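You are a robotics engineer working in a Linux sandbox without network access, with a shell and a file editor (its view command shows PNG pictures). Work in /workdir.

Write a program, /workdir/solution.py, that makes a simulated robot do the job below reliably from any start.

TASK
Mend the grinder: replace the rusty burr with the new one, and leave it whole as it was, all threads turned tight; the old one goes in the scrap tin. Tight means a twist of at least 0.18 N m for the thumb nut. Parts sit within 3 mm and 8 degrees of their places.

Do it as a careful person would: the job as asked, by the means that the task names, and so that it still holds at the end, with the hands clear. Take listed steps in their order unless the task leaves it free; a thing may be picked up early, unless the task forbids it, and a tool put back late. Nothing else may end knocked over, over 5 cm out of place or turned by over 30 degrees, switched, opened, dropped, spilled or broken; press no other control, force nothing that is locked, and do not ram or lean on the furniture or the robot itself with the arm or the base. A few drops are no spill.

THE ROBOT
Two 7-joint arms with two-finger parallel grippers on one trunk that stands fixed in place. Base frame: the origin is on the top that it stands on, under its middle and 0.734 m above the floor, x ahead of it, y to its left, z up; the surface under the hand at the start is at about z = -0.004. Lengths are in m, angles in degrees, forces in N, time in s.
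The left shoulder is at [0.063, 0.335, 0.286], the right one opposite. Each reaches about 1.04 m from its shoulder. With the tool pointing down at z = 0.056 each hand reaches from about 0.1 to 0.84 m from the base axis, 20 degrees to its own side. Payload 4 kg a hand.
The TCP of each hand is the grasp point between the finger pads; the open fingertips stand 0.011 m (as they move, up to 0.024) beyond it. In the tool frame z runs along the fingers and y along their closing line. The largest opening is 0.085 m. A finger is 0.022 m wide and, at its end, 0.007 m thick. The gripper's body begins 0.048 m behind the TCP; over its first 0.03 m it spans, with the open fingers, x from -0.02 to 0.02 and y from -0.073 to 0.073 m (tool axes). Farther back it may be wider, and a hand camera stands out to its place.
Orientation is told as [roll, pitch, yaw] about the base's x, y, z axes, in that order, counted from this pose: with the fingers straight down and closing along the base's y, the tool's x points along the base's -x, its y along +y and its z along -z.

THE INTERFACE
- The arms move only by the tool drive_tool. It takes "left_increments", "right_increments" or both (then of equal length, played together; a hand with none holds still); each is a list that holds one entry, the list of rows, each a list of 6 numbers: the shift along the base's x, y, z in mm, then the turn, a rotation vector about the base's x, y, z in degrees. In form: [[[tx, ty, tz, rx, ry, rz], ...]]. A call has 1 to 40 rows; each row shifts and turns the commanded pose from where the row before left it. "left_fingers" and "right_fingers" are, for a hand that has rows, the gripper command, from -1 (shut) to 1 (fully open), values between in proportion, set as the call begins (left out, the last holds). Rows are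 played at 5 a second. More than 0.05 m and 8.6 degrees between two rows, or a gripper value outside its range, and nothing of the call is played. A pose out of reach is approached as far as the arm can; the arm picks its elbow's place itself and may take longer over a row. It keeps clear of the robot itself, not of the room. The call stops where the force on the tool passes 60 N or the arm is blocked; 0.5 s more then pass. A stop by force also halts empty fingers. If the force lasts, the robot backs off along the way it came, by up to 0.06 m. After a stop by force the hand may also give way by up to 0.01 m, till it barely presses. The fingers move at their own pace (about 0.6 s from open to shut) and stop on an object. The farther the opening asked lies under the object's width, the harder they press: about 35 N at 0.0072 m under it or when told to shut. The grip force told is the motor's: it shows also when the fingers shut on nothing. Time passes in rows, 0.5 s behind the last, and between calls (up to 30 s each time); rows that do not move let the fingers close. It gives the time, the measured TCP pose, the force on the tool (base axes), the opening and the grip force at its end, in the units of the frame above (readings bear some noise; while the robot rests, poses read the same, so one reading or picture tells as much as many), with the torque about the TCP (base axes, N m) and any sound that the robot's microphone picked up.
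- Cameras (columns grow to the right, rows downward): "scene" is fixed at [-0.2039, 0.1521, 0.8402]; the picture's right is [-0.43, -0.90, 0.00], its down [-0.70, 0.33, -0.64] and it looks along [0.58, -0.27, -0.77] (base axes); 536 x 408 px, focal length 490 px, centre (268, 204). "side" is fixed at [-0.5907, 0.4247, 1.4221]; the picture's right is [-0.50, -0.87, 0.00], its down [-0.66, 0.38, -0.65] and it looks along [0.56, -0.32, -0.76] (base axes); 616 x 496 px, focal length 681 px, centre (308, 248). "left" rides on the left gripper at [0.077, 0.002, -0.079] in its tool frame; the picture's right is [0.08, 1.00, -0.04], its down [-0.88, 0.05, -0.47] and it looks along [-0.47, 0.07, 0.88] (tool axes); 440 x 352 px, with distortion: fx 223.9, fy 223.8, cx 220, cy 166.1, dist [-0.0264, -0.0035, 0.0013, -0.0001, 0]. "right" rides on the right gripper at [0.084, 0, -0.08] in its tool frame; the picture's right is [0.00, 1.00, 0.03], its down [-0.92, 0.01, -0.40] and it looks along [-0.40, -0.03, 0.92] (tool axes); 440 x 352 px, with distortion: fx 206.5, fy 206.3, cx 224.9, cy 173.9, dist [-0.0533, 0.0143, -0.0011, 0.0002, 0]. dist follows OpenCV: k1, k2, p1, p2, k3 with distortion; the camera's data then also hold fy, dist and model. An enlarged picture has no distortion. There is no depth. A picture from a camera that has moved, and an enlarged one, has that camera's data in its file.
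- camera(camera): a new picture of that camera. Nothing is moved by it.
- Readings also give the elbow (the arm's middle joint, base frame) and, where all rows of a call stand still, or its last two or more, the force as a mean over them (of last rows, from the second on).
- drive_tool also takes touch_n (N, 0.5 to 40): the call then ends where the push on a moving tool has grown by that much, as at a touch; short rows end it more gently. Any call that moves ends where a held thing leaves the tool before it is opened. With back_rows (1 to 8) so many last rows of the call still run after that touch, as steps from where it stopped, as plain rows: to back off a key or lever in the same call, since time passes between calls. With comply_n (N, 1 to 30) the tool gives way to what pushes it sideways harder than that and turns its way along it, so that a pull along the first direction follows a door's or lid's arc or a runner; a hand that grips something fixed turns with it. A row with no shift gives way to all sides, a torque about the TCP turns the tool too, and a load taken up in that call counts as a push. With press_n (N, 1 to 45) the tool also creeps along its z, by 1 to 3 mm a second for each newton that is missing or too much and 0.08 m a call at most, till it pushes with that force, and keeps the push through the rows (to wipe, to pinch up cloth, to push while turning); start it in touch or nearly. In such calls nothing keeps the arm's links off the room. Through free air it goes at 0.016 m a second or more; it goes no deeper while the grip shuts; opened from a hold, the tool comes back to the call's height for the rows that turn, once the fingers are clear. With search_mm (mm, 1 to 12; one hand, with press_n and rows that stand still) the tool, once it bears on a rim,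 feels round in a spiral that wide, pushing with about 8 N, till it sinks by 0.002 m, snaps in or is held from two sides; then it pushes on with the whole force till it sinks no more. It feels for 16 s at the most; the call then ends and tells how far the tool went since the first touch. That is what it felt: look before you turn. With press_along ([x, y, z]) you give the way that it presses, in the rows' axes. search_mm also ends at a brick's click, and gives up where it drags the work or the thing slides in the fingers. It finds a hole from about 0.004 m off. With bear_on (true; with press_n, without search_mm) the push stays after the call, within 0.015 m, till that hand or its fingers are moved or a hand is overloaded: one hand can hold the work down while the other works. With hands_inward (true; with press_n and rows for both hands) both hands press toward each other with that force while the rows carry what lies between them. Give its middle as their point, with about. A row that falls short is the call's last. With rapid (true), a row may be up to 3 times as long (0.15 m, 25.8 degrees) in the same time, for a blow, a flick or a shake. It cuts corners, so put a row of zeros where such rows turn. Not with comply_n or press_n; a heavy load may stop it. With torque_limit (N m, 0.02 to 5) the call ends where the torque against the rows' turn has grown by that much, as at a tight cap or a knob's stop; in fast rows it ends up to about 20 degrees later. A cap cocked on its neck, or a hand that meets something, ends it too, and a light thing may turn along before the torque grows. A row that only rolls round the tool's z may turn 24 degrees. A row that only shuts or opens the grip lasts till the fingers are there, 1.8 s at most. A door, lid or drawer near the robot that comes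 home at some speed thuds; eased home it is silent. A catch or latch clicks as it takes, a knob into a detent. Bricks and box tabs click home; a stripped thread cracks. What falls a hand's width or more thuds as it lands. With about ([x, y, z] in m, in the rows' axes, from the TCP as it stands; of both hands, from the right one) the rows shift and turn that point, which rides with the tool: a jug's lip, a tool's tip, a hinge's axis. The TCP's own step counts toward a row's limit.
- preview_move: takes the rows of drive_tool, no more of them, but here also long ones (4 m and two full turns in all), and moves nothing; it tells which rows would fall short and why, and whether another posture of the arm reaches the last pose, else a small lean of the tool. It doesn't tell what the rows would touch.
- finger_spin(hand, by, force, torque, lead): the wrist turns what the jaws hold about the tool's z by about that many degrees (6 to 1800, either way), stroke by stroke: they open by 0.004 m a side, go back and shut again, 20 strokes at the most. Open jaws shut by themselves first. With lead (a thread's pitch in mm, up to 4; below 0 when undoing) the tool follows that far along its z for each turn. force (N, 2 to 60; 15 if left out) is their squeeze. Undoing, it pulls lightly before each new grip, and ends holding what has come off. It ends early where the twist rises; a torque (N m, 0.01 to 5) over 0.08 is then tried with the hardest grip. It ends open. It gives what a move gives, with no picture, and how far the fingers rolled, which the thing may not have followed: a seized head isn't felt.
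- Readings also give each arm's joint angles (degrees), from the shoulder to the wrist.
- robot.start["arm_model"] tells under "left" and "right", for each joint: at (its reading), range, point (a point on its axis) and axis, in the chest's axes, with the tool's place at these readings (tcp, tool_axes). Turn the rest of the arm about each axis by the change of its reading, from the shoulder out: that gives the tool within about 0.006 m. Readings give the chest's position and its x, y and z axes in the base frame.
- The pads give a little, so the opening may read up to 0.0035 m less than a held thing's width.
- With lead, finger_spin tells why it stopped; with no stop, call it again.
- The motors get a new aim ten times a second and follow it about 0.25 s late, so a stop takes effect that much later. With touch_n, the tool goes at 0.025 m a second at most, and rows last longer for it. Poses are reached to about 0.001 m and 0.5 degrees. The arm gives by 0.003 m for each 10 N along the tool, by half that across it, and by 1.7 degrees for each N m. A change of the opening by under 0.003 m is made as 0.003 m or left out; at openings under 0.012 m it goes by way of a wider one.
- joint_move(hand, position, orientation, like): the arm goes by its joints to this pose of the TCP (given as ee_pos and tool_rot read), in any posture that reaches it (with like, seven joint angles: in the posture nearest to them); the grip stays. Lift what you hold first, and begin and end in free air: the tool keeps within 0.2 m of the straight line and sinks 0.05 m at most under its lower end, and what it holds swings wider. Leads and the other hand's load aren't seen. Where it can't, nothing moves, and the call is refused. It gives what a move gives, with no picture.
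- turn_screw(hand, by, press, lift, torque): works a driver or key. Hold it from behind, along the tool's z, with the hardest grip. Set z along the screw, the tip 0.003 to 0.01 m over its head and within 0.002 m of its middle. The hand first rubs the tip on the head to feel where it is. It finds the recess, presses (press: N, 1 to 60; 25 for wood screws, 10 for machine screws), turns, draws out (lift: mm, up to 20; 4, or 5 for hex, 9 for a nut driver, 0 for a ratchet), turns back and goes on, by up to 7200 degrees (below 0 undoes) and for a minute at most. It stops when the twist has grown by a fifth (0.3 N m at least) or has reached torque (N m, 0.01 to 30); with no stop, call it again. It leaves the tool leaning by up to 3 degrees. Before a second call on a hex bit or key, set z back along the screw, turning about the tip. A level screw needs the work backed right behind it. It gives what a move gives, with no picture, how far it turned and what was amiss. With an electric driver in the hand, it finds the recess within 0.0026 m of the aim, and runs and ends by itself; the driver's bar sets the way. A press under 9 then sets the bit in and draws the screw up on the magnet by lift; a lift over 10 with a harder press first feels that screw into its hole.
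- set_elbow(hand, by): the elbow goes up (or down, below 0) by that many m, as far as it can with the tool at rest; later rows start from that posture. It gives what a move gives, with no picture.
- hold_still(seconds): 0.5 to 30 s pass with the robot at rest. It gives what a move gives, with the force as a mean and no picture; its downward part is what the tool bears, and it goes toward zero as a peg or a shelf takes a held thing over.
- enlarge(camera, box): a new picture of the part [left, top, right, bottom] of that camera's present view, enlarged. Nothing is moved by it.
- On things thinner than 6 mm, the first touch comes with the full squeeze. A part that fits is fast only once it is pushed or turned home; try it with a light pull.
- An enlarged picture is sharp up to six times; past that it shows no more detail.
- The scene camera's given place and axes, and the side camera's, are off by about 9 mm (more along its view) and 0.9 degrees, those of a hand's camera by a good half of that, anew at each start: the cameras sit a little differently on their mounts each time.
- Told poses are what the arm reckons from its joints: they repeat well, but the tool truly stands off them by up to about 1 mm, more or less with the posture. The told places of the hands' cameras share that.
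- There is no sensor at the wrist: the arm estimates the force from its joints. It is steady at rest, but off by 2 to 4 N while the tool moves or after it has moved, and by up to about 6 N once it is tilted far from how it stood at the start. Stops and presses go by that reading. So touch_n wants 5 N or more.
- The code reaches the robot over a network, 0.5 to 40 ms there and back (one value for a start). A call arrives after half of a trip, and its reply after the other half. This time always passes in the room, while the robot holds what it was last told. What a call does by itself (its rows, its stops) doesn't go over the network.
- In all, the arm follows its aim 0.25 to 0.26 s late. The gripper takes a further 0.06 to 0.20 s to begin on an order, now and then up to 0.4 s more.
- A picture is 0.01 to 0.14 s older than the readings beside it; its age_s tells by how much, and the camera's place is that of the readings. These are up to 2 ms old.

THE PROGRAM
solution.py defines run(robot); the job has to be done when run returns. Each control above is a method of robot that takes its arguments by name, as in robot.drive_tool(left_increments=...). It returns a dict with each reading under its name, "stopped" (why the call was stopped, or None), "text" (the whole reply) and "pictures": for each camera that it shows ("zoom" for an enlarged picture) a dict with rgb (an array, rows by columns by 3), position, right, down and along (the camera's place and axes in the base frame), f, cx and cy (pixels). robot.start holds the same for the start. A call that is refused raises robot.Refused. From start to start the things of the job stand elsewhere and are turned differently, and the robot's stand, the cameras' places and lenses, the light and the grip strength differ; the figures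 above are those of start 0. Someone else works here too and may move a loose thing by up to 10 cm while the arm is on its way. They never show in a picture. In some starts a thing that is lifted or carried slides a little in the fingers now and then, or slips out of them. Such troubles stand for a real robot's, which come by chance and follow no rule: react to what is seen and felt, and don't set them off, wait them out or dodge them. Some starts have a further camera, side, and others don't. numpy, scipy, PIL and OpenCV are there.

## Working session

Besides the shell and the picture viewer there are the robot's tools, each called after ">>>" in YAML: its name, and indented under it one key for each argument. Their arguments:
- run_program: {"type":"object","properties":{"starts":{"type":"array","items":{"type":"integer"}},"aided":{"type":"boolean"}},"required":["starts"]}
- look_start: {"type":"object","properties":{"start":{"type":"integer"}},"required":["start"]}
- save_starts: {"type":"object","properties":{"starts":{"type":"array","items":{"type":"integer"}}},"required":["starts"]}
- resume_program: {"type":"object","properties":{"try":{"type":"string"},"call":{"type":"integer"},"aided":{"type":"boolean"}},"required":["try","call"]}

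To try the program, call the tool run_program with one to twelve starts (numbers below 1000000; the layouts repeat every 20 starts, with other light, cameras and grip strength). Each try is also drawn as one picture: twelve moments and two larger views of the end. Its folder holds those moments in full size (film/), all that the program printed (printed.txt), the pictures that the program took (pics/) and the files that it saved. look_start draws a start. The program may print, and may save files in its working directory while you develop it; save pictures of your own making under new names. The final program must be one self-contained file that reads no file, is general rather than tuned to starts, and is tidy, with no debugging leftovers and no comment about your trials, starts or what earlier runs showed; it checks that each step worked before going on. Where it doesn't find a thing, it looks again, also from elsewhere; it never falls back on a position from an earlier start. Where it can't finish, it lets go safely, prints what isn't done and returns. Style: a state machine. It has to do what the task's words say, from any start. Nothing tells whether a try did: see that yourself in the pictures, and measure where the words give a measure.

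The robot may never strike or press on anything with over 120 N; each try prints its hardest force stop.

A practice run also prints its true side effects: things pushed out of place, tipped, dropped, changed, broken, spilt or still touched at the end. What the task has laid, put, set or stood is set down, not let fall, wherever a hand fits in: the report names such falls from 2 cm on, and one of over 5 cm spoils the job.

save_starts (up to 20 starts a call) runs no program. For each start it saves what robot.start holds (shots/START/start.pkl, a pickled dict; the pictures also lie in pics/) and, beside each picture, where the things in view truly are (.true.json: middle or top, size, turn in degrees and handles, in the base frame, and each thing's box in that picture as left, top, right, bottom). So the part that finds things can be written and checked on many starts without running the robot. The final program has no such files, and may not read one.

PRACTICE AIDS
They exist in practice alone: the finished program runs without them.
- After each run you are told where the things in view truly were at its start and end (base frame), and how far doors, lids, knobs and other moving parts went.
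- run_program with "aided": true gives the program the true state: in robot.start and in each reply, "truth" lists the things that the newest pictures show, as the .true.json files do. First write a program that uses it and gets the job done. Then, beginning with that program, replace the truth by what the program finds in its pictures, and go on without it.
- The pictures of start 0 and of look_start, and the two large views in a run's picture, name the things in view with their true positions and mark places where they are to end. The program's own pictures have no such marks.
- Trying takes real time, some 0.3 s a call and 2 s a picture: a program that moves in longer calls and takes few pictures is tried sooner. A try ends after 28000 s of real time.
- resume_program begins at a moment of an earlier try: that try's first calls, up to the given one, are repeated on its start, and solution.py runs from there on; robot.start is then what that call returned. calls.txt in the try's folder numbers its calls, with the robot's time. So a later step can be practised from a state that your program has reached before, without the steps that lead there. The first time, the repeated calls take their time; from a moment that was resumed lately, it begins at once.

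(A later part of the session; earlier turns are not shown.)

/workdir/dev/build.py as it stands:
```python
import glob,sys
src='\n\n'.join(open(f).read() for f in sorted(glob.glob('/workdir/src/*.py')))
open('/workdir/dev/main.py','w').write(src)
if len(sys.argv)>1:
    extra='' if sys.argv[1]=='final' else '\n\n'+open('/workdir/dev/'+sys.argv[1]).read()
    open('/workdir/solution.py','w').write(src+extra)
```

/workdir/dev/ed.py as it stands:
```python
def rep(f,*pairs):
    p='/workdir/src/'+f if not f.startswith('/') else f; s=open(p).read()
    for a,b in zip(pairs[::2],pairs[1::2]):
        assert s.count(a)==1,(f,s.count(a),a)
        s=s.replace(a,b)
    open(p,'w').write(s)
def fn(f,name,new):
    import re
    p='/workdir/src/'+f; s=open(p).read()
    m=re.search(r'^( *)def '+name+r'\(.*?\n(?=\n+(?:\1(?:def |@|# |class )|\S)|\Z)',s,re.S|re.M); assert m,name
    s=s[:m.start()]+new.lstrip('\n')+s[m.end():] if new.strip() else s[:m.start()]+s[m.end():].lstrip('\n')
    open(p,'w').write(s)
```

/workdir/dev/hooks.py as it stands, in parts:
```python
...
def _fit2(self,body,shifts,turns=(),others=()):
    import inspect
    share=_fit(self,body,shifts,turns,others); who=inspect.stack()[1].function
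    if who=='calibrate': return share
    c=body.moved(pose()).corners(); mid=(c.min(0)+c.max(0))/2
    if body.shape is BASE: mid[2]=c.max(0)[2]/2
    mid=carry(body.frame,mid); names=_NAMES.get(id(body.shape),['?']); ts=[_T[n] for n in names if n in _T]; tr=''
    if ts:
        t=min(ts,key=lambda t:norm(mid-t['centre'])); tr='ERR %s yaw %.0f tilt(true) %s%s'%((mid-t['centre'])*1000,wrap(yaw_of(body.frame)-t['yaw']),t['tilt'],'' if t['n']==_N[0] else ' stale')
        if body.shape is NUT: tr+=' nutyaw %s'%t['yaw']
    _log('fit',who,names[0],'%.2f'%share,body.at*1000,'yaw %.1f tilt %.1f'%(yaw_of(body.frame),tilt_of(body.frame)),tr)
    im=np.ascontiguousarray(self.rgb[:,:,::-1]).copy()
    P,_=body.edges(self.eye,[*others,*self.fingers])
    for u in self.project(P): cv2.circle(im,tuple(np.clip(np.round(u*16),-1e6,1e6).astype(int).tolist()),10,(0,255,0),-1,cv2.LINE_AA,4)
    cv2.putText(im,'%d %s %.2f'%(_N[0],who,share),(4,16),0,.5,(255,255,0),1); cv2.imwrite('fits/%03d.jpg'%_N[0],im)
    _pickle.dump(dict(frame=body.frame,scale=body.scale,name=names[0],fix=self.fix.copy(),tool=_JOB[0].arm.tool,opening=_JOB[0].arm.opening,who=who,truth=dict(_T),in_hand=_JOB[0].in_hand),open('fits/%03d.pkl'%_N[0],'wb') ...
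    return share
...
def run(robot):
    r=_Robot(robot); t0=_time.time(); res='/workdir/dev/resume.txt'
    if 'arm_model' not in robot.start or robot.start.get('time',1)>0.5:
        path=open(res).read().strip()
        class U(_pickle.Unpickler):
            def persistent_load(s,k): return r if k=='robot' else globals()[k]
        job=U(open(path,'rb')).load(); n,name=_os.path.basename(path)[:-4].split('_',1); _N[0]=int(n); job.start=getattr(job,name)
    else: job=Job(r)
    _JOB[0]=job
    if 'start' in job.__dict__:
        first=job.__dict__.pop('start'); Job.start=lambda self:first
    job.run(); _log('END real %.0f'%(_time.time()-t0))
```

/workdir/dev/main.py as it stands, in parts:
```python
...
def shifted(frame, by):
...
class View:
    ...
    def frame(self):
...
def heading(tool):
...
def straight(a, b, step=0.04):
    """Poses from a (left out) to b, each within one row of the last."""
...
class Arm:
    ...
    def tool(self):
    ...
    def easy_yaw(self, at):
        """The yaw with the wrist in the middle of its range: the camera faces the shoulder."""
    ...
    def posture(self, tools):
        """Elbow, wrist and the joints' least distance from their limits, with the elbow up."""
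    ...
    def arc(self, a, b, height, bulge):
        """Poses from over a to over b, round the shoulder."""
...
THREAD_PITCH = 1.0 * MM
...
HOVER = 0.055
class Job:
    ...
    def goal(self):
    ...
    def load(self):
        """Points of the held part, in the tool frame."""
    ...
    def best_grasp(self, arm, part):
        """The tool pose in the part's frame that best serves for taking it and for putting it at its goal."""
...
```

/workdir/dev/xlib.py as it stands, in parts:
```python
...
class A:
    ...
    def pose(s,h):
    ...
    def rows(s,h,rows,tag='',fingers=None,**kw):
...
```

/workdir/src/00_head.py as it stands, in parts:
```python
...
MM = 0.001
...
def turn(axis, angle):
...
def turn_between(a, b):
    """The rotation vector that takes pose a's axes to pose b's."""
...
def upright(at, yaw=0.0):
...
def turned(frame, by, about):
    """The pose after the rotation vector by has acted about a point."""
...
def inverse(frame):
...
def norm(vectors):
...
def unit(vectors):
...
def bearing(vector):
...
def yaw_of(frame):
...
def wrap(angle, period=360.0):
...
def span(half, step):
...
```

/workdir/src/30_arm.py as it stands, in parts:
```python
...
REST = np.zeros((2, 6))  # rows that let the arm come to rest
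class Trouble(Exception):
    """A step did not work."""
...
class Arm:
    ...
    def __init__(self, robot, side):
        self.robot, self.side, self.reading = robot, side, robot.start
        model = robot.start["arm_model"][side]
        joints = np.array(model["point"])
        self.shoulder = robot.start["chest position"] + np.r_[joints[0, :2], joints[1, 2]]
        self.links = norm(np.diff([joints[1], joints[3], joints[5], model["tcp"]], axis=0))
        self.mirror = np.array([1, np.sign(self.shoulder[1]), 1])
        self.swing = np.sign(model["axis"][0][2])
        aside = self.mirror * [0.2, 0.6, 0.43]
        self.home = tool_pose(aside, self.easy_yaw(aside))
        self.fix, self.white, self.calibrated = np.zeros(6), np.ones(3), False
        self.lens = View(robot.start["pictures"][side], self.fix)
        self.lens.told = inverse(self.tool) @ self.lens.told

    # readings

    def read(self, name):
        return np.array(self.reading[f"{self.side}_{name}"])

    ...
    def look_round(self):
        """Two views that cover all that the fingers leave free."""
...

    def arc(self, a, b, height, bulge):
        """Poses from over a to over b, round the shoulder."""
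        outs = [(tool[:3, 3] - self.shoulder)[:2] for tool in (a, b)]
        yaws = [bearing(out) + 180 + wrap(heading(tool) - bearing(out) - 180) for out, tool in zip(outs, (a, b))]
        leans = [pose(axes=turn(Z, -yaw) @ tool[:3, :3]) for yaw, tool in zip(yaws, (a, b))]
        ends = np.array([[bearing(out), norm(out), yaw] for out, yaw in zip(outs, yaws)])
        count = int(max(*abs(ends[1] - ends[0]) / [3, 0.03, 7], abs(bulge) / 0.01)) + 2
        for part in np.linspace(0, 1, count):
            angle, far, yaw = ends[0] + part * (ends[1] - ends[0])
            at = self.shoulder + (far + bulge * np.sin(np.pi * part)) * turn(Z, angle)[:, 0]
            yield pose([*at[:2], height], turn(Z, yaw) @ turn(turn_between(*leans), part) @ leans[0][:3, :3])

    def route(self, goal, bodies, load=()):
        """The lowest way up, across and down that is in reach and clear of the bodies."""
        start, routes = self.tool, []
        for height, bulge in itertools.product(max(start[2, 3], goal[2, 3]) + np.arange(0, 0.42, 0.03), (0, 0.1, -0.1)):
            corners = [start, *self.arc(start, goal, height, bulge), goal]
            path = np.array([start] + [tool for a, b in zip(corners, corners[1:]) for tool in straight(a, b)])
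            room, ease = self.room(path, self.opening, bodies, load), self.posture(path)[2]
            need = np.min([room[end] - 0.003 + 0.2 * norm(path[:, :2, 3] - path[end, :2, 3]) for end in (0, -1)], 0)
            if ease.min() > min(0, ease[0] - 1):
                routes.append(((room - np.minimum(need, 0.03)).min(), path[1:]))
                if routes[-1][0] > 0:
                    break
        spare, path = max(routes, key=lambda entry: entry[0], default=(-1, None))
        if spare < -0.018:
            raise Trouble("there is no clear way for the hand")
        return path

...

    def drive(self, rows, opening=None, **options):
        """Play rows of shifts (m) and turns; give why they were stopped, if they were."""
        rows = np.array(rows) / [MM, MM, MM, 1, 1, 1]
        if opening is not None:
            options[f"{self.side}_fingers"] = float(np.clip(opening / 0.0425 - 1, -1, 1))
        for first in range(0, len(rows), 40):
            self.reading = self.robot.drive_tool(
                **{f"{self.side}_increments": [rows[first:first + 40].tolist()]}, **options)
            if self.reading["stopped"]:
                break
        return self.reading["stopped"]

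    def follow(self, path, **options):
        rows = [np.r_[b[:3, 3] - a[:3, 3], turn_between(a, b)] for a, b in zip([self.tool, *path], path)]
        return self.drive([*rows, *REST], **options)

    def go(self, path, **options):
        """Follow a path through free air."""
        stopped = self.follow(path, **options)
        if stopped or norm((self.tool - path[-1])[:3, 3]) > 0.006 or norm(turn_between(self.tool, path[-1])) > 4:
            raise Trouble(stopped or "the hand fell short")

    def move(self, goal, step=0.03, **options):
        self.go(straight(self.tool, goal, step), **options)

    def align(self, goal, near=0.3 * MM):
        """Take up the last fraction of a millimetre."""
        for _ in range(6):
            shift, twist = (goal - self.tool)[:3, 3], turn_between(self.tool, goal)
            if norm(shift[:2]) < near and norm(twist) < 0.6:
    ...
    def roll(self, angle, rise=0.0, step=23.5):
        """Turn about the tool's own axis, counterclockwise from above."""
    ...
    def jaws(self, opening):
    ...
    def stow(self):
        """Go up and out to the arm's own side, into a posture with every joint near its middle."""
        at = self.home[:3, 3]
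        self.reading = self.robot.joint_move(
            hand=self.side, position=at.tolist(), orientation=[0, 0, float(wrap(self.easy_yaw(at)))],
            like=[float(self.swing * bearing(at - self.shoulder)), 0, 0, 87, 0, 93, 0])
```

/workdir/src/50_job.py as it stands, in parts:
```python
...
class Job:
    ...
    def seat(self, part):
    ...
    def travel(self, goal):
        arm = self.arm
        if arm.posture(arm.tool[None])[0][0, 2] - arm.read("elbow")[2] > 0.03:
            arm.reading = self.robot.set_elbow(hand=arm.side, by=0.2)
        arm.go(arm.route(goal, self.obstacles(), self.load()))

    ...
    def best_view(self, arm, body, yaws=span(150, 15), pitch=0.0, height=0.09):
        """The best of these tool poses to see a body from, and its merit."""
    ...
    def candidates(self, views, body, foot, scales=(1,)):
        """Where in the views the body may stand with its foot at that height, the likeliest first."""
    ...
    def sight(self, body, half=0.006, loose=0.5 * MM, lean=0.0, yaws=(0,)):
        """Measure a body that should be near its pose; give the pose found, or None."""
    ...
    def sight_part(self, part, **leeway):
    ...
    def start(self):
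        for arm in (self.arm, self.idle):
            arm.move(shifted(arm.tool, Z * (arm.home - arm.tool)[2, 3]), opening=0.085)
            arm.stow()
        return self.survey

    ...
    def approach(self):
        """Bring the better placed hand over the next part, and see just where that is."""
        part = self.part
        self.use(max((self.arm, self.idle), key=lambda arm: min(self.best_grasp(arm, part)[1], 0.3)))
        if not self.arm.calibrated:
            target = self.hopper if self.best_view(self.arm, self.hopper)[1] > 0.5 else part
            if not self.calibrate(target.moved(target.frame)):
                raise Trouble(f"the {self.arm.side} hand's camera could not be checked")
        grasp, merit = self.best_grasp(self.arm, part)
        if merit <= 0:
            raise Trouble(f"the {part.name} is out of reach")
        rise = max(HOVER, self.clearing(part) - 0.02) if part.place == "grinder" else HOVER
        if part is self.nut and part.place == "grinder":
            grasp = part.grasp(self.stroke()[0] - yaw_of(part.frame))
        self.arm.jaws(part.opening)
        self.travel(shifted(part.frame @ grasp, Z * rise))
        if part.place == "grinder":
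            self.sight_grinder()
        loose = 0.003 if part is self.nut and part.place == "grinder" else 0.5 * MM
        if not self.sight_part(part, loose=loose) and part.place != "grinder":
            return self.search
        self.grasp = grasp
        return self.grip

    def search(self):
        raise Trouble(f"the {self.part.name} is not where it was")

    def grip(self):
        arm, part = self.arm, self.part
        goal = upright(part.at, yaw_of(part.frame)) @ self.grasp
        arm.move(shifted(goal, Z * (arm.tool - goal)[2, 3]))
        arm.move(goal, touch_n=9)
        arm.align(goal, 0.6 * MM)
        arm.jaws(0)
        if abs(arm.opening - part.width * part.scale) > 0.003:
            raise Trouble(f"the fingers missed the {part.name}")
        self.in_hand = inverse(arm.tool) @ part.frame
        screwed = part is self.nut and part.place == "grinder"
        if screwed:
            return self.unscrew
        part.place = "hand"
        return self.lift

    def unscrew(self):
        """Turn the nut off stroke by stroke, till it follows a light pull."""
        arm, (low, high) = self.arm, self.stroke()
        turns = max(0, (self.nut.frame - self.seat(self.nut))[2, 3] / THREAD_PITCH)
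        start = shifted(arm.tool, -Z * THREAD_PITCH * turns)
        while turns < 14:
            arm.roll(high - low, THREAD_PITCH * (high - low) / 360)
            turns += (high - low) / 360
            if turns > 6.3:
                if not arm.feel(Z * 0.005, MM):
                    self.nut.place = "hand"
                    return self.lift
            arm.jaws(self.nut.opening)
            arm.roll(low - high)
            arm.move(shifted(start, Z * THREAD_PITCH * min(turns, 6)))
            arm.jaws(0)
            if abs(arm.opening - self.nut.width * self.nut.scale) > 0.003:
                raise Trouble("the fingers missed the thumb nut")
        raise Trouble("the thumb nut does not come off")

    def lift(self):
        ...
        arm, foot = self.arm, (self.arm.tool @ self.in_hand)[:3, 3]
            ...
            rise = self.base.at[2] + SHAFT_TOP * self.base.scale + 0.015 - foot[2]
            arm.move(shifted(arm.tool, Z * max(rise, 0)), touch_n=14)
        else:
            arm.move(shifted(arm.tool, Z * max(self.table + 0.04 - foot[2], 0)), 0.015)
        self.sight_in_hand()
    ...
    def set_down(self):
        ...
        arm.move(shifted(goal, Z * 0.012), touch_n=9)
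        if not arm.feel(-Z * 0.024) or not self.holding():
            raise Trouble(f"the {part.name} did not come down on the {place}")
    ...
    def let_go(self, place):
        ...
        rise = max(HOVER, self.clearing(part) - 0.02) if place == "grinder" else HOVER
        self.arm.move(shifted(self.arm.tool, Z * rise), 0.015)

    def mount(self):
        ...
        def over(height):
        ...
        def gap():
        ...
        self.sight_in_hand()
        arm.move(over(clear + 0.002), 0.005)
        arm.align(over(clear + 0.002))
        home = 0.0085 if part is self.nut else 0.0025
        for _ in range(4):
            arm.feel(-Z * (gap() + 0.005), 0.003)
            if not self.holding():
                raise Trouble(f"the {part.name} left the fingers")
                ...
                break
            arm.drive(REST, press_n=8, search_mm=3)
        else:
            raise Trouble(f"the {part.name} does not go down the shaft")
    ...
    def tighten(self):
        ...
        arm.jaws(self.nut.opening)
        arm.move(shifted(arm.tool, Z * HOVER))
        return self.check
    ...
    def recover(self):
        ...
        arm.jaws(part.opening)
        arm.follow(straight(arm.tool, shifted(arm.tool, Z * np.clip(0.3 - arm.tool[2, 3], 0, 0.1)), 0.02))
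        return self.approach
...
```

```bash
cd /workdir; grep -E 'fit|CAL|TROUBLE|HEARD|END' runs/019_start0/log.txt | uniq -f2 | cut -c1-170 | sed 's/tilt(true)/T/; s/grinder //; s/  */ /g'; for s in 1 3; do grep -E 'CAL|TROUBLE' runs/019_start$s/log.txt | head -3|cut -c1-190; done; grep fit runs/019_start2/log.txt | tail -2;  grep -B3 'left the tool' runs/019_start0/log.txt | head -4 | cut -c1-200
```

```text
 34 84 CAL 5 worst 0.31 fix [ 2.3 3.9 -0.3] [-0.1 0.2 -0.1] at [201.8 -13.9 79.1] s 0.9743
 36 84 fit sight crank 0.81 [201.7 -13.5 157.8] yaw -57.7 tilt 1.1 ERR [-0.6 1.2 -0.3] yaw -1 T 0
 37 84 fit sight brass hopper 0.81 [201.8 -13.8 79.2] yaw -58.4 tilt 0.0 ERR [0.8 0.2 0.2] yaw -1 T 0
 40 103 fit sight brass hopper 0.82 [201.7 -13.9 79.4] yaw -58.4 tilt 0.0 ERR [0.7 0.1 0.4] yaw -1 T 0
 41 103 fit sight thumb nut 0.87 [201.7 -14. 168.7] yaw 0.0 tilt 0.0 ERR [ 0.7 0. -0.3] yaw 57 T 0 nutyaw -57.0
 88 209 fit sight_in_hand thumb nut 0.67 [202.6 -14. 194.5] yaw -99.7 tilt 2.0 ERR [ 0.9 1. -1.5] yaw 136 T 1 nutyaw 124.0
 91 219 fit sight_in_hand thumb nut 0.77 [121.5 147.5 42. ] yaw 105.4 tilt 0.9 ERR [-0.4 -0.4 -1. ] yaw 136 T 1 nutyaw -31.0
 96 227 fit sight thumb nut 0.91 [122.7 146.8 -4. ] yaw 104.9 tilt 0.0 ERR [-0.3 -0.2 -0. ] yaw 137 T 0 nutyaw -32.0
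 99 232 fit sight brass hopper 0.79 [202.1 -14.8 78.7] yaw -58.4 tilt 0.0 ERR [ 0.1 0.2 -0.4] yaw -1 T 0
100 232 fit sight crank 0.60 [199.6 -11.7 157.6] yaw -57.1 tilt 0.0 ERR [-3.1 4.3 1.7] yaw -0 T 4
105 241 fit sight_in_hand crank 0.88 [201.9 -15.7 194.4] yaw -57.1 tilt 3.1 ERR [ 0.6 -0.3 -0.7] yaw -0 T 4
107 247 fit sight_in_hand crank 0.81 [221.4 225.2 39.5] yaw -179.3 tilt 1.1 ERR [-0.7 -0. -2.1] yaw -0 T 1
112 255 fit sight crank 0.63 [223.4 225.3 -3.7] yaw -180.0 tilt 0.0 ERR [1.2 0.3 0.4] yaw 0 T 0
115 262 fit sight brass hopper 0.78 [202.4 -15.1 78.7] yaw -58.4 tilt 0.0 ERR [ 0.4 -0.1 -0.3] yaw -1 T 0
116 262 fit sight brass hopper 0.83 [202.4 -15. 78.7] yaw -56.0 tilt 0.0 ERR [ 0.4 -0. -0.3] yaw 1 T 0
121 275 fit sight_in_hand brass hopper 0.88 [203.1 -16.1 194.1] yaw -56.9 tilt 0.3 ERR [ 0.2 -0.2 -1. ] yaw 0 T 0
123 279 fit sight_in_hand brass hopper 0.89 [362.1 125. 41.5] yaw -45.1 tilt 0.1 ERR [ 0.1 0.1 -1.5] yaw -0 T 0
128 288 fit sight brass hopper 0.84 [362.3 126.4 -4. ] yaw -44.3 tilt 0.0 ERR [ 0.3 0.4 -0. ] yaw 1 T 0
141 323 CAL 5 worst 0.18 fix [2. 0.9 7.7] [ 0.1 -0.2 0.2] at [361.9 126.9 -3.1] s 0.9756
144 336 fit sight base 0.90 [201.5 -14.7 -2.9] yaw -57.7 tilt 0.0 ERR [-0.5 0.3 0.8] yaw -1 T 0
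145 336 fit sight burr 0.54 [201.8 -14.6 79.2] yaw 0.0 tilt 0.0 ERR [-0.2 0.4 -0. ] yaw 57 T 0
150 348 fit sight_in_hand burr 0.71 [201.6 -15. 195.3] yaw -0.1 tilt 0.8 ERR [-0.1 0. 0.1] yaw 57 T 0
152 353 fit sight_in_hand burr 0.73 [ 279.6 -332.8 44.6] yaw 14.9 tilt 0.3 ERR [ 0.5 0.2 -0.6] yaw 57 T 1
157 361 fit sight burr 0.73 [ 278.7 -333.5 0.3] yaw 14.9 tilt 0.0 ERR [-0.3 0.5 0. ] yaw 56 T 0
160 366 fit sight burr 0.69 [247.8 98.5 -3.3] yaw 0.0 tilt 0.0 ERR [-0.2 0.5 0.5] yaw 84 T 0
165 373 fit sight_in_hand burr 0.76 [248.1 98.3 35.7] yaw -0.2 tilt 1.0 ERR [ 0.4 0.4 -0.6] yaw 84 T 0
168 378 fit sight base 0.80 [201.8 -14.3 -2.5] yaw -57.7 tilt 0.0 ERR [-0.2 0.7 1.3] yaw -1 T 0
171 381 fit sight_in_hand burr 0.86 [201.3 -14.3 190.9] yaw -0.1 tilt 1.2 ERR [ 0.6 -0.2 -1.3] yaw 79 T 1
186 413 fit sight burr 0.65 [201. -14.9 81.6] yaw 1.0 tilt 0.0 ERR [-0. 0.1 2.3] yaw 76 T 0
189 422 fit sight brass hopper 0.92 [361.7 126.9 -3.1] yaw -45.2 tilt 0.0 ERR [-0.3 0.9 0.9] yaw -0 T 0
197 433 fit sight_in_hand brass hopper 0.91 [362.2 126.9 35.9] yaw -44.4 tilt 0.4 ERR [-0.1 0.8 -0.1] yaw 1 T 0
198 435 HEARD ['heard: thud', 'stopped in row 5 (left hand): the held thing left the tool; the commanded pose is now the measured one']
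198 435 TROUBLE mount Trouble('stopped in row 5 (left hand): the held thing left the tool; the commanded pose is now the measured one') [('mount', 1171), ('travel', 853
204 442 fit sight brass hopper 0.92 [362.4 126.6 -3.3] yaw -45.0 tilt 0.0 ERR [0.4 0.6 0.6] yaw -0 T 0
209 449 fit sight_in_hand brass hopper 0.90 [363. 126.8 35.8] yaw -44.2 tilt 0.4 ERR [-0.2 0.6 -0.2] yaw 1 T 0
211 455 fit sight base 0.88 [201.6 -14.5 -2.2] yaw -57.7 tilt 0.0 ERR [0.6 0.5 1.5] yaw -1 T 0
214 458 fit sight_in_hand brass hopper 0.90 [201.3 -14.7 191.4] yaw -58.6 tilt 0.2 ERR [0.2 0.3 0.3] yaw 0 T 0
224 475 fit sight brass hopper 0.90 [201.6 -14.2 79.8] yaw -59.1 tilt 0.0 ERR [0.6 0.8 0.8] yaw -0 T 0
227 489 TROUBLE approach Trouble('there is no clear way for the hand') [('approach', 1069), ('travel', 853), ('route', 672)]
259 521 END real 543
 35    88 CAL 5 worst 0.26 fix [ -2.5  -0.2 -12.2] [-0.3 -0.1 -0.7] at [246.1  26.   86.1] s 1.0341
141   321 CAL 5 worst 0.22 fix [ 6.  -4.   4.1] [-0.1 -0.2  0.3] at [ 346.4 -114.6   -2.5] s 1.0340
161   374 TROUBLE approach Trouble('there is no clear way for the hand') [('approach', 1069), ('travel', 853), ('route', 672)]
 26    78 TROUBLE measure Trouble('there is no clear way for the hand') [('measure', 1032), ('calibrate', 1000), ('travel', 853), ('route', 672)]
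 49   145 TROUBLE measure Trouble('there is no clear way for the hand') [('measure', 1032), ('calibrate', 1000), ('travel', 853), ('route', 672)]
 72   224 TROUBLE measure Trouble('there is no clear way for the hand') [('measure', 1032), ('calibrate', 1000), ('travel', 853), ('route', 672)]
185   362 fit sight burr 0.29 [ 429.2 -177.3   -8.9] yaw 0.0 tilt 0.0 ERR [-1.8 13.7 -0.1] yaw -81 tilt(true) 0
191   369 fit sight burr 0.27 [ 429.6 -177.8   -9.1] yaw 0.0 tilt 0.0 ERR [-1.4 13.2 -0.3] yaw -81 tilt(true) 0
196   433    . drive l 5  [362.2 126.5 118.2] [-0.2, 0.1, -105.2] F [0.1, 1.5, -4.1] Mz 0.01 w 18.7 34.9 q [  36   23    3  117   -2   39 -106] 
197   433 fit sight_in_hand brass hopper 0.91 [362.2 126.9  35.9] yaw -44.4 tilt 0.4 ERR [-0.1  0.8 -0.1] yaw 1 tilt(true) 0
197   433 STATE mount hopper left cpu 35
198   435    . drive l 21  [362.2 127.3 278.4] [0.1, 0.0, -105.3] F [0.2, 0.5, -0.7] Mz -0.01 w 0.0 28.3 q [  37    9    4  101    0   69 -107] ['heard: thud', 'stopped in row 5 (left hand): the held 
```

```bash
cd /workdir; cat >> dev/viz.py <<'E'
import main as _m
def job_at(path):
    class U(pickle.Unpickler):
        def persistent_load(s,k): return None if k=='robot' else getattr(_m,k)
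    return U(open(path,'rb')).load()
E
awk '$1>=172 && $1<=185' runs/019_start0/log.txt | cut -c1-250 | sed 's/  */ /g; s/ q \[[^]]*\]//'; awk '$1>=215 && $1<=223' runs/019_start0/log.txt | cut -c1-250| sed 's/  */ /g; s/ q \[[^]]*\]//'; cat > /tmp/t6.py <<'E'
import sys; sys.path.insert(0,'/workdir/dev')
from viz import *
for s in (0,1):
    j=job_at(sorted(glob.glob(f'/workdir/runs/019_start{s}/state/*approach*'))[-1]); a=j.arm; p=j.part
    g,m=j.best_grasp(a,p); goal=shifted(p.frame@g,Z*HOVER); print(a.side,m,a.tool[:3,3],goal[:3,3],heading(goal)-a.easy_yaw(goal[:3,3]))
    path=np.array(list(a.arc(a.tool,goal,a.tool[2,3],0))+straight(shifted(goal,Z*(a.tool[2,3]-goal[2,3])),goal)); print(a.posture(path)[2].astype(int))
E
python /tmp/t6.py
```

```text
172 382 . drive l 4 [207.4 -10.2 232.3] [-0.8, 28.2, 30.0] F [-0.5, 2.2, -0.5] Mz 0.15 w 16.5 34.7 
173 383 . drive l 2 [207.5 -10.2 232.3] [-0.8, 28.2, 30.0] F [-0.7, 2.4, -0.4] Mz 0.17 w 16.5 34.8 
174 384 . drive l 2 [207.6 -10.6 233.3] [-0.5, 27.7, 30.2] F [0.0, 2.0, -1.0] Mz 0.18 w 16.5 34.9 
175 385 . drive l 2 [206.8 -10.7 232.3] [-0.9, 28.2, 30.0] F [0.8, 1.9, -1.1] Mz 0.04 w 16.5 34.7 
176 386 . drive l 2 [206.7 -10.6 232.2] [-0.8, 28.2, 30.0] F [0.7, 1.7, -1.0] Mz 0.02 w 16.5 34.9 
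177 387 . drive l 2 [206.6 -10.5 232.7] [-1.0, 27.4, 29.9] F [1.0, 2.0, -1.0] Mz -0.02 w 16.5 34.8 
178 388 . drive l 2 [208. -10. 232.5] [-0.5, 27.7, 30.2] F [-0.1, 1.2, -1.2] Mz 0.09 w 16.5 35.2 
179 390 . drive l 36 {'touch_n': 6} [207. -10.1 217. ] [-0.5, 27.7, 30.2] F [1.2, 0.6, 1.3] Mz -0.03 w 16.5 34.3 ["stopped in row 7 (left hand): the force on the tool changed by as much as was asked; the commande
180 399 . drive l 2 {'press_n': 8, 'search_mm': 3} [206.3 -11.6 197.4] [-1.0, 27.7, 31.4] F [1.3, 1.9, -0.2] Mz 0.13 w 16.5 34.4 ['the left tool went since the first touch: [0.0013, 0.0014, -0.009]', 'stopped in r
181 403 . drive l 25 {'touch_n': 6} [206.9 -11.2 154.6] [-1.0, 27.7, 31.4] F [1.9, 0.6, -2.6] Mz 0.02 w 16.5 34.6 ["stopped in row 17 (left hand): the force on the tool changed by as much as was asked; the command
182 408 . drive l 2 {'press_n': 8, 'search_mm': 3} [206.2 -11.8 128.7] [-0.7, 26.7, 31.2] F [1.6, 1.4, -0.9] Mz 0.16 w 16.5 34.6 ['the left tool went since the first touch: [-0.0005, -0.0004, -0.023]', 'stopped in
183 409 . drive l 2 {'touch_n': 6} [206.3 -11.6 128.7] [-0.7, 26.7, 31.2] F [1.4, 1.7, -0.9] Mz 0.05 w 16.5 35.1 ["stopped in row 2 (left hand): the force on the tool changed by as much as was asked; the commanded
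184 410 . drive l 1 {'left_fingers': -0.25} [206.3 -11.6 128.7] [-0.7, 26.7, 31.2] F [1.0, 1.2, -0.9] Mz 0.06 w 32.0 0.0 
185 413 . drive l 8 [206.4 -11.9 209.2] [-0.7, 26.7, 31.2] F [0.3, 1.0, -2.2] Mz -0.02 w 32.0 0.1 
185 413 STATE check new burr left cpu 33
215 460 . drive l 4 [202.5 -13.6 264.2] [0.0, -0.2, -119.3] F [0.8, 0.6, -1.7] Mz -0.1 w 18.7 34.4 
216 461 . drive l 2 [202.3 -14.7 264.5] [-0.6, -0.2, -118.8] F [0.3, 1.4, -3.4] Mz 0.01 w 18.7 34.9 
217 462 . drive l 2 [202.8 -13.7 264. ] [0.0, -0.7, -118.8] F [-0.1, 0.6, -3.7] Mz 0.05 w 18.7 34.8 
218 462 . drive l 2 [202.8 -14.7 263.9] [-0.5, -0.2, -119.3] F [-0.4, 1.0, -3.4] Mz -0.09 w 18.7 34.6 
219 463 . drive l 2 [202.6 -14.5 264.4] [-0.2, -0.5, -119.0] F [-0.3, 1.2, -3.3] Mz 0.12 w 18.7 34.4 
220 464 . drive l 2 [202.5 -14.4 264.3] [-0.2, -0.5, -119.0] F [-0.3, 1.3, -3.6] Mz 0.12 w 18.7 34.8 
221 472 . drive l 36 {'touch_n': 6} [202. -14.2 162. ] [-0.2, -0.5, -119.0] F [0.6, -0.6, -2.4] Mz 0.01 w 18.7 34.6 ["stopped in row 36 (left hand): the force on the tool changed by as much as was asked; t
222 473 . drive l 1 {'left_fingers': -0.21} [203. -14.4 162. ] [-0.3, -0.5, -119.0] F [0.6, 0.3, -0.3] Mz -0.04 w 34.5 0.0 
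223 475 . drive l 8 [202.5 -13.6 242.7] [-0.2, -0.5, -119.0] F [0.9, 1.1, -2.7] Mz -0.12 w 34.5 0.2 
223 475 STATE check hopper left cpu 37
right 1.0912917778460167 [ 0.2  -0.6   0.43] [0.22 0.23 0.08] -433.6029702323976
[ 18  18  18  18  18  17  17  17  17  17  17  17  17  17  16  16  16  16  15  15  15  14  14  14  13  13  12  12  11  11  10  10   9   8   8   7   6   5   4   3   2   1   0  -2  -4  -7 -15   5  14
  22  29  35  41  47  50  46]
right 1.0325089889981267 [ 0.2  -0.6   0.43] [0.25 0.23 0.1 ] -266.4521439157225
[ 18  18  19  20  20  21  22  22  23  24  24  25  25  26  26  26  27  27  27  27  27  27  27  27  26  26  25  25  24  23  22  21  20  19  18  16  15  13  11   9   6   4   1  -2  -7 -15   0   7  13
  19  24  29  29  28  27]
```

```bash
cd /workdir; cat > solution.py <<'E'
import sys; sys.path.insert(0,'/workdir/dev')
from xlib import *
def run(robot):
    a=A(robot); a.show=lambda *x,**k:None; h='left'; f=open('log.txt','w'); np.set_printoptions(precision=1)
    def m(*r,n=1,z=1):
        r=list(r)+[0]*(6-len(r)); a.rows(h,[r]*n+[[0]*6]*z); p,R=a.pose(h); pc,Rc=a.cmd[h]
        print(r,n,(p-pc)*1000,Rot.from_matrix(R@Rc.T).as_rotvec(degrees=True),file=f)
    m(0); m(20); m(0); m(-20); m(0,20); m(0,-20); m(0,0,-20); m(0,0,-20); m(0,0,-3); m(0,0,-1); m(0,0,-1); m(0,0,20)
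    for k in range(5): m(.2)
    for k in range(5): m(-.2)
    for k in range(3): m(.3,0,-2)
    for k in range(3): m(0,.3,-2)
    m(0,0,0,5); m(0,0,0,-5); m(0,0,0,0,5); m(0,0,-3); m(0,0,0,0,-5); m(0,0,0,0,0,5); m(0,0,-3)
    for k in range(4): m(0,0,0,.15)
    for k in range(3): m(0,0,0,-.15)
    f.close()
E
```

```text
(no output)
```

>>> run_program:
  starts: [0]

```text
start 0: the program ran to its end; ended at 39 s after 42 calls; force stops 0; side effects: none; picture: runs/020_start0/film.png
truly, at the start (base frame, m): grinder base middle [0.201, -0.014, 0.088], turned -57.0 degrees; burr middle [0.248, 0.098, 0.015], turned -84.0 degrees; brass hopper middle [0.201, -0.014, 0.118], turned -57.0 degrees; grinder crank middle [0.223, -0.048, 0.173], turned -57.0 degrees; thumb nut middle [0.201, -0.014, 0.178], turned -57.0 degrees; rusty burr middle [0.201, -0.014, 0.098], turned -57.0 degrees; scrap top [0.273, -0.336, 0.0], turned -83.0 degrees; grinder leaflet middle [0.467, -0.178, 0.129], turned -80.0 degrees; scrap tin middle [0.273, -0.336, 0.008], turned -83.0 degrees
truly, at the end (base frame, m): grinder base middle [0.201, -0.014, 0.088], turned -57.0 degrees; burr middle [0.248, 0.098, 0.015], turned -84.0 degrees; brass hopper middle [0.201, -0.014, 0.118], turned -57.0 degrees; grinder crank middle [0.223, -0.048, 0.173], turned -57.0 degrees; thumb nut middle [0.201, -0.014, 0.178], turned -57.0 degrees; rusty burr middle [0.201, -0.014, 0.098], turned -57.0 degrees; scrap top [0.273, -0.336, 0.0], turned -83.0 degrees; grinder leaflet middle [0.467, -0.178, 0.129], turned -80.0 degrees; scrap tin middle [0.273, -0.336, 0.008], turned -83.0 degrees
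```

```bash
cd /workdir; cat runs/020_start0/log.txt | sed 's/  */ /g; s/, /,/g'
```

```text
[0,0,0,0,0,0] 1 [ 0. 0.1 -0.1] [0. 0. 0.]
[20,0,0,0,0,0] 1 [-0.2 -0.1 -0.5] [-0. 0.1 0. ]
[0,0,0,0,0,0] 1 [-0.4 -0.1 -0.5] [0. 0. 0.]
[-20,0,0,0,0,0] 1 [0.1 0.1 0.3] [0. 0. 0.]
[0,20,0,0,0,0] 1 [-0.2 -0.1 0.1] [0. 0. 0.]
[0,-20,0,0,0,0] 1 [ 0. -0.7 -0.1] [ 0.1 0.1 -0. ]
[0,0,-20,0,0,0] 1 [-0.1 -0.6 -0.1] [-0. 0.1 0. ]
[0,0,-20,0,0,0] 1 [ 0.4 0.1 -0.1] [-0. 0.1 0. ]
[0,0,-3,0,0,0] 1 [0.3 0.2 0.2] [0. 0. 0.]
[0,0,-1,0,0,0] 1 [0.2 0.1 0.3] [-0. 0.1 0. ]
[0,0,-1,0,0,0] 1 [0.3 0. 0. ] [-0. 0.1 0. ]
[0,0,20,0,0,0] 1 [ 0.1 0.2 -0.2] [0. 0. 0.]
[0.2,0,0,0,0,0] 1 [ 0. 0.2 -0.4] [-0. 0.1 0. ]
[0.2,0,0,0,0,0] 1 [-0.3 0.2 -0.3] [0. 0. 0.]
[0.2,0,0,0,0,0] 1 [ 0.8 -0.1 -0.4] [0. 0. 0.]
[0.2,0,0,0,0,0] 1 [ 0.5 -0.1 -0.3] [0. 0. 0.]
[0.2,0,0,0,0,0] 1 [ 0.4 -0.1 -0.3] [0. 0. 0.]
[-0.2,0,0,0,0,0] 1 [ 0.5 -0.1 -0.3] [0. 0. 0.]
[-0.2,0,0,0,0,0] 1 [ 0.7 -0.1 -0.3] [0. 0. 0.]
[-0.2,0,0,0,0,0] 1 [ 0.9 -0.1 -0.3] [0. 0. 0.]
[-0.2,0,0,0,0,0] 1 [ 1.1 -0.1 -0.3] [0. 0. 0.]
[-0.2,0,0,0,0,0] 1 [ 0.2 0.2 -0.1] [0. 0. 0.]
[0.3,0,-2,0,0,0] 1 [-0.3 0.3 0.2] [-0. 0.1 0. ]
[0.3,0,-2,0,0,0] 1 [ 0.3 -0.4 -0.1] [-0. 0.1 0. ]
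[0.3,0,-2,0,0,0] 1 [ 0.4 -0.3 0.2] [0. 0. 0.]
[0,0.3,-2,0,0,0] 1 [ 0.3 -0.7 -0.6] [-0. 0.1 0. ]
[0,0.3,-2,0,0,0] 1 [ 0.3 -1. 0. ] [0. 0. 0.]
[0,0.3,-2,0,0,0] 1 [ 0.2 -0.2 0.6] [0. 0. 0.]
[0,0,0,5,0,0] 1 [ 0.4 -0.6 0. ] [ 0.3 -0.1 0.1]
[0,0,0,-5,0,0] 1 [ 0.3 -0.3 0.3] [-0. 0.1 -0. ]
[0,0,0,0,5,0] 1 [ 0.2 -0.3 0.5] [-0.1 0.1 0. ]
[0,0,-3,0,0,0] 1 [ 0.1 -0.3 -0.4] [-0. 0.1 0. ]
[0,0,0,0,-5,0] 1 [ 0.6 -0.4 0.1] [-0. 0.3 0.1]
[0,0,0,0,0,5] 1 [ 0.2 -0.2 0. ] [-0.1 -0. 0.1]
[0,0,-3,0,0,0] 1 [0.1 0.1 0.1] [-0.1 -0. 0.1]
[0,0,0,0.15,0,0] 1 [0.1 0. 0.2] [-0.2 -0. 0.1]
[0,0,0,0.15,0,0] 1 [ 0.1 -0.2 0.2] [ 0.2 0.1 -0. ]
[0,0,0,0.15,0,0] 1 [ 0.1 -0.1 0.2] [0. 0.1 0.1]
[0,0,0,0.15,0,0] 1 [ 0.1 -0.1 0.2] [-0.1 0.1 0.1]
[0,0,0,-0.15,0,0] 1 [ 0.1 -0.1 0.2] [0. 0.1 0.1]
[0,0,0,-0.15,0,0] 1 [ 0.1 -0.1 0.2] [0.2 0.1 0.1]
[0,0,0,-0.15,0,0] 1 [ 0.1 -0.1 0.2] [0.3 0.1 0.1]
```

```bash
cd /workdir/dev; python - <<'E'
from ed import *
rep('30_arm.py','''        self.lens.told = inverse(self.tool) @ self.lens.told
''','''        self.lens.told = inverse(self.tool) @ self.lens.told
        self.take(robot.start)
''','''    def read(self, name):''','''    def take(self, reading):
        """Take over a reading after which the commanded pose, aim, is the measured one."""
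        self.reading = reading
        self.aim, self.samples = self.tool, 1

    def read(self, name):''','''        self.reading = self.robot.joint_move(''','''        self.take(self.robot.joint_move(''','0, 0, 87, 0, 93, 0])','0, 0, 87, 0, 93, 0]))')
fn('30_arm.py','arc','''
    def arc(self, a, b, height, bulge):
        """Poses from over a to over b: round the shoulder, at that height at least, and within reach."""
        outs = [(tool[:3, 3] - self.shoulder)[:2] for tool in (a, b)]
        yaws = [bearing(out) + 180 + wrap(heading(tool) - bearing(out) - 180) for out, tool in zip(outs, (a, b))]
        leans = [pose(axes=turn(Z, -yaw) @ tool[:3, :3]) for yaw, tool in zip(yaws, (a, b))]
        ends = np.array([[bearing(out), norm(out), max(tool[2, 3], height) - self.shoulder[2], yaw]
                         for out, tool, yaw in zip(outs, (a, b), yaws)])
        count = int(max(*abs(ends[1] - ends[0]) / [3, 0.025, 0.025, 7], abs(bulge) / 0.01)) + 2
        for part in np.linspace(0, 1, count):
            angle, far, up, yaw = ends[0] + part * (ends[1] - ends[0])
            out, axes = turn(Z, angle)[:, 0], turn(Z, yaw) @ turn(turn_between(*leans), part) @ leans[0][:3, :3]
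            at = (far + bulge * np.sin(np.pi * part)) * out + up * Z
            wrist = at - self.links[2] * axes[:, 2]
            beyond = norm(wrist[:2]) - np.sqrt(max((self.links[:2].sum() - 0.014) ** 2 - wrist[2] ** 2, 0))
            yield pose(self.shoulder + at - max(beyond, 0) * unit(wrist * [1, 1, 0]), axes)
''')
rep('30_arm.py','''        start, routes = self.tool, []
        for height, bulge in itertools.product(max(start[2, 3], goal[2, 3]) + np.arange(0, 0.42, 0.03), (0, 0.1, -0.1)):''','''        start, routes = self.aim, []
        for height, bulge in itertools.product(np.arange(min(start[2, 3], goal[2, 3]), 0.48, 0.03), (0, 0.1, -0.1)):''')
fn('30_arm.py','drive','''
    def drive(self, rows, opening=None, **options):
        """Play rows of shifts (m) and turns; give why they were stopped, if they were."""
        if opening is not None:
            options[f"{self.side}_fingers"] = float(np.clip(opening / 0.0425 - 1, -1, 1))
        for some in np.split(np.array(rows), range(40, len(rows), 40)):
            options[f"{self.side}_increments"] = [(some / [MM, MM, MM, 1, 1, 1]).tolist()]
            self.reading = self.robot.drive_tool(**options)
            for row in some:
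                self.aim = shifted(turned(self.aim, row[3:], self.aim[:3, 3]), row[:3])
            astray = norm((self.tool - self.aim)[:3, 3]) > 0.005 or norm(turn_between(self.tool, self.aim)) > 3
            if self.reading["stopped"] or astray or "press_n" in options:
                self.take(self.reading)
                return self.reading["stopped"] or "the hand did not follow"
        return None
''')
fn('30_arm.py','follow','''
    def follow(self, path, **options):
        rows = [np.r_[b[:3, 3] - a[:3, 3], turn_between(a, b)] for a, b in zip([self.aim, *path], path)]
        return self.drive([*rows, *REST], **options)
''')
fn('30_arm.py','go','''
    def go(self, path, **options):
        """Follow a path through free air.  The poses reached scatter round the aim, which their mean corrects."""
        stopped = self.follow(path, **options)
        if stopped:
            raise Trouble(stopped)
        shift, twist = (self.tool - self.aim)[:3, 3], turn_between(self.aim, self.tool)
        self.samples = min(self.samples + 1, 8) if norm(shift) < 1.6 * MM and norm(twist) < 1.2 else 1
        self.aim = shifted(turned(self.aim, twist / self.samples, self.aim[:3, 3]), shift / self.samples)
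''')
fn('30_arm.py','move','''
    def move(self, goal, step=0.03, **options):
        self.go(straight(self.aim, goal, step), **options)

    def rise(self, by, step=0.015, **options):
        self.move(shifted(self.aim, Z * by), step, **options)
''')
fn('30_arm.py','align','')
fn('30_arm.py','feel','''
    def feel(self, goal, step=0.002):
        """Move gently; tell whether something was touched on the way."""
        return bool(self.follow(straight(self.aim, goal, step), touch_n=6))
''')
rep('50_job.py','arm.reading = self.robot.set_elbow(hand=arm.side, by=0.2)','arm.take(self.robot.set_elbow(hand=arm.side, by=0.2))','''arm.read("elbow")[2] > 0.03''','''arm.read("elbow")[2] > 0.12''',
'arm.move(shifted(arm.tool, Z * (arm.home - arm.tool)[2, 3]), opening=0.085)','arm.rise((arm.home - arm.tool)[2, 3], opening=0.085)',
'''        arm.move(shifted(goal, Z * (arm.tool - goal)[2, 3]))
        arm.move(goal, touch_n=9)
        arm.align(goal, 0.6 * MM)
''','''        arm.move(shifted(goal, Z * (arm.tool - goal)[2, 3]))
        arm.move(goal, touch_n=9)
''','start = shifted(arm.tool, -Z','start = shifted(arm.aim, -Z','arm.feel(Z * 0.005, MM)','arm.feel(shifted(arm.aim, Z * 0.005), MM)',
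'''            arm.roll(low - high)
            arm.move(shifted(start, Z * THREAD_PITCH * min(turns, 6)))
''','''            arm.roll(low - high, (start - arm.aim)[2, 3] + THREAD_PITCH * min(turns, 6))
''',
'arm.move(shifted(arm.tool, Z * max(rise, 0)), touch_n=14)','arm.rise(max(rise, 0), touch_n=14)','arm.move(shifted(arm.tool, Z * max(self.table + 0.04 - foot[2], 0)), 0.015)','arm.rise(max(self.table + 0.04 - foot[2], 0))',
'arm.feel(-Z * 0.024)','arm.feel(shifted(goal, -Z * 0.012))','self.arm.move(shifted(self.arm.tool, Z * rise), 0.015)','self.arm.rise(rise)',
'''        arm.move(over(clear + 0.002), 0.005)
        arm.align(over(clear + 0.002))
''','''        arm.move(over(clear + 0.004), 0.005)
''','''        for _ in range(4):
            arm.feel(-Z * (gap() + 0.005), 0.003)
''','''        goal = over(-0.005)
        for attempt in range(6):
            arm.feel(goal, 0.003)
''','''            arm.drive(REST, press_n=8, search_mm=3)
''','''            if attempt % 2:
                arm.drive(REST, press_n=8, search_mm=3, press_along=[0, 0, -1])
                goal = shifted(goal, (arm.tool - goal)[:3, 3] * [0.5, 0.5, 0])
            else:
                arm.move(shifted(goal, Z * ((arm.tool - goal)[2, 3] + 0.003)))
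''','arm.move(shifted(arm.tool, Z * HOVER))','arm.rise(HOVER)','arm.follow(straight(arm.tool, shifted(arm.tool, Z','arm.follow(straight(arm.aim, shifted(arm.aim, Z',
'if not self.sight_part(part, loose=loose) and','if not self.sight_part(part, half=0.006 if part.place == "grinder" else 0.018, loose=loose, lean=3 * (part is self.crank)) and',
'''        goal = upright(part.at, yaw_of(part.frame)) @ self.grasp
''','''        if part.place == "grinder" and part is not self.nut:
            part.frame = upright(self.seat(part)[:3, 3], yaw_of(part.frame))
        goal = upright(part.at, yaw_of(part.frame)) @ self.grasp
''')
fn('50_job.py','search','''
    def search(self):
        """Look round for a part that is not where it was."""
        part = self.part
        self.arm.jaws(0.085)
        for yaws, height in (((0, -30, 30, -60, 60), 0.2), ((-90, -60, -120), 0.26), ((90, 60, 120), 0.26)):
            tool, merit = self.best_view(self.arm, part, yaws, 20, height)
            if merit > 0:
                self.travel(tool)
                for body in self.candidates(self.arm.look_round(), part, self.table):
                    frame = self.sight(body, yaws=span(part.period / 2, 5))
                    if frame is not None:
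                        part.frame = frame
                        return self.approach
        raise Trouble(f"the {self.part.name} is not where it was")
''')
E
python build.py hooks.py; cat > sumry.sh <<'E'
#!/bin/bash
for d in /workdir/runs/$1_start*; do echo "== $(basename $d) $(tail -1 $d/log.txt) searches $(grep -c search_mm $d/log.txt) minshare $(grep ' fit ' $d/log.txt | sed 's/.* \(0\.[0-9][0-9]\) \[.*ERR.*/\1/' | sort | head -4 | cut -c1-4| tr '\n' ' ')"; grep -E 'TROUBLE|HEARD|STATE search' $d/log.txt | uniq -f2 | cut -c1-170 | head -${2:-6}; done
E
chmod +x sumry.sh; sed -i 's/^    job.run(); _log/    import builtins; globals()["print"]=lambda *a,**k: builtins.print(*a,**k) if k or a[0]!="Setback:" else None\n    job.run(); _log/' hooks.py; python build.py hooks.py
```

```text
(no output)
```

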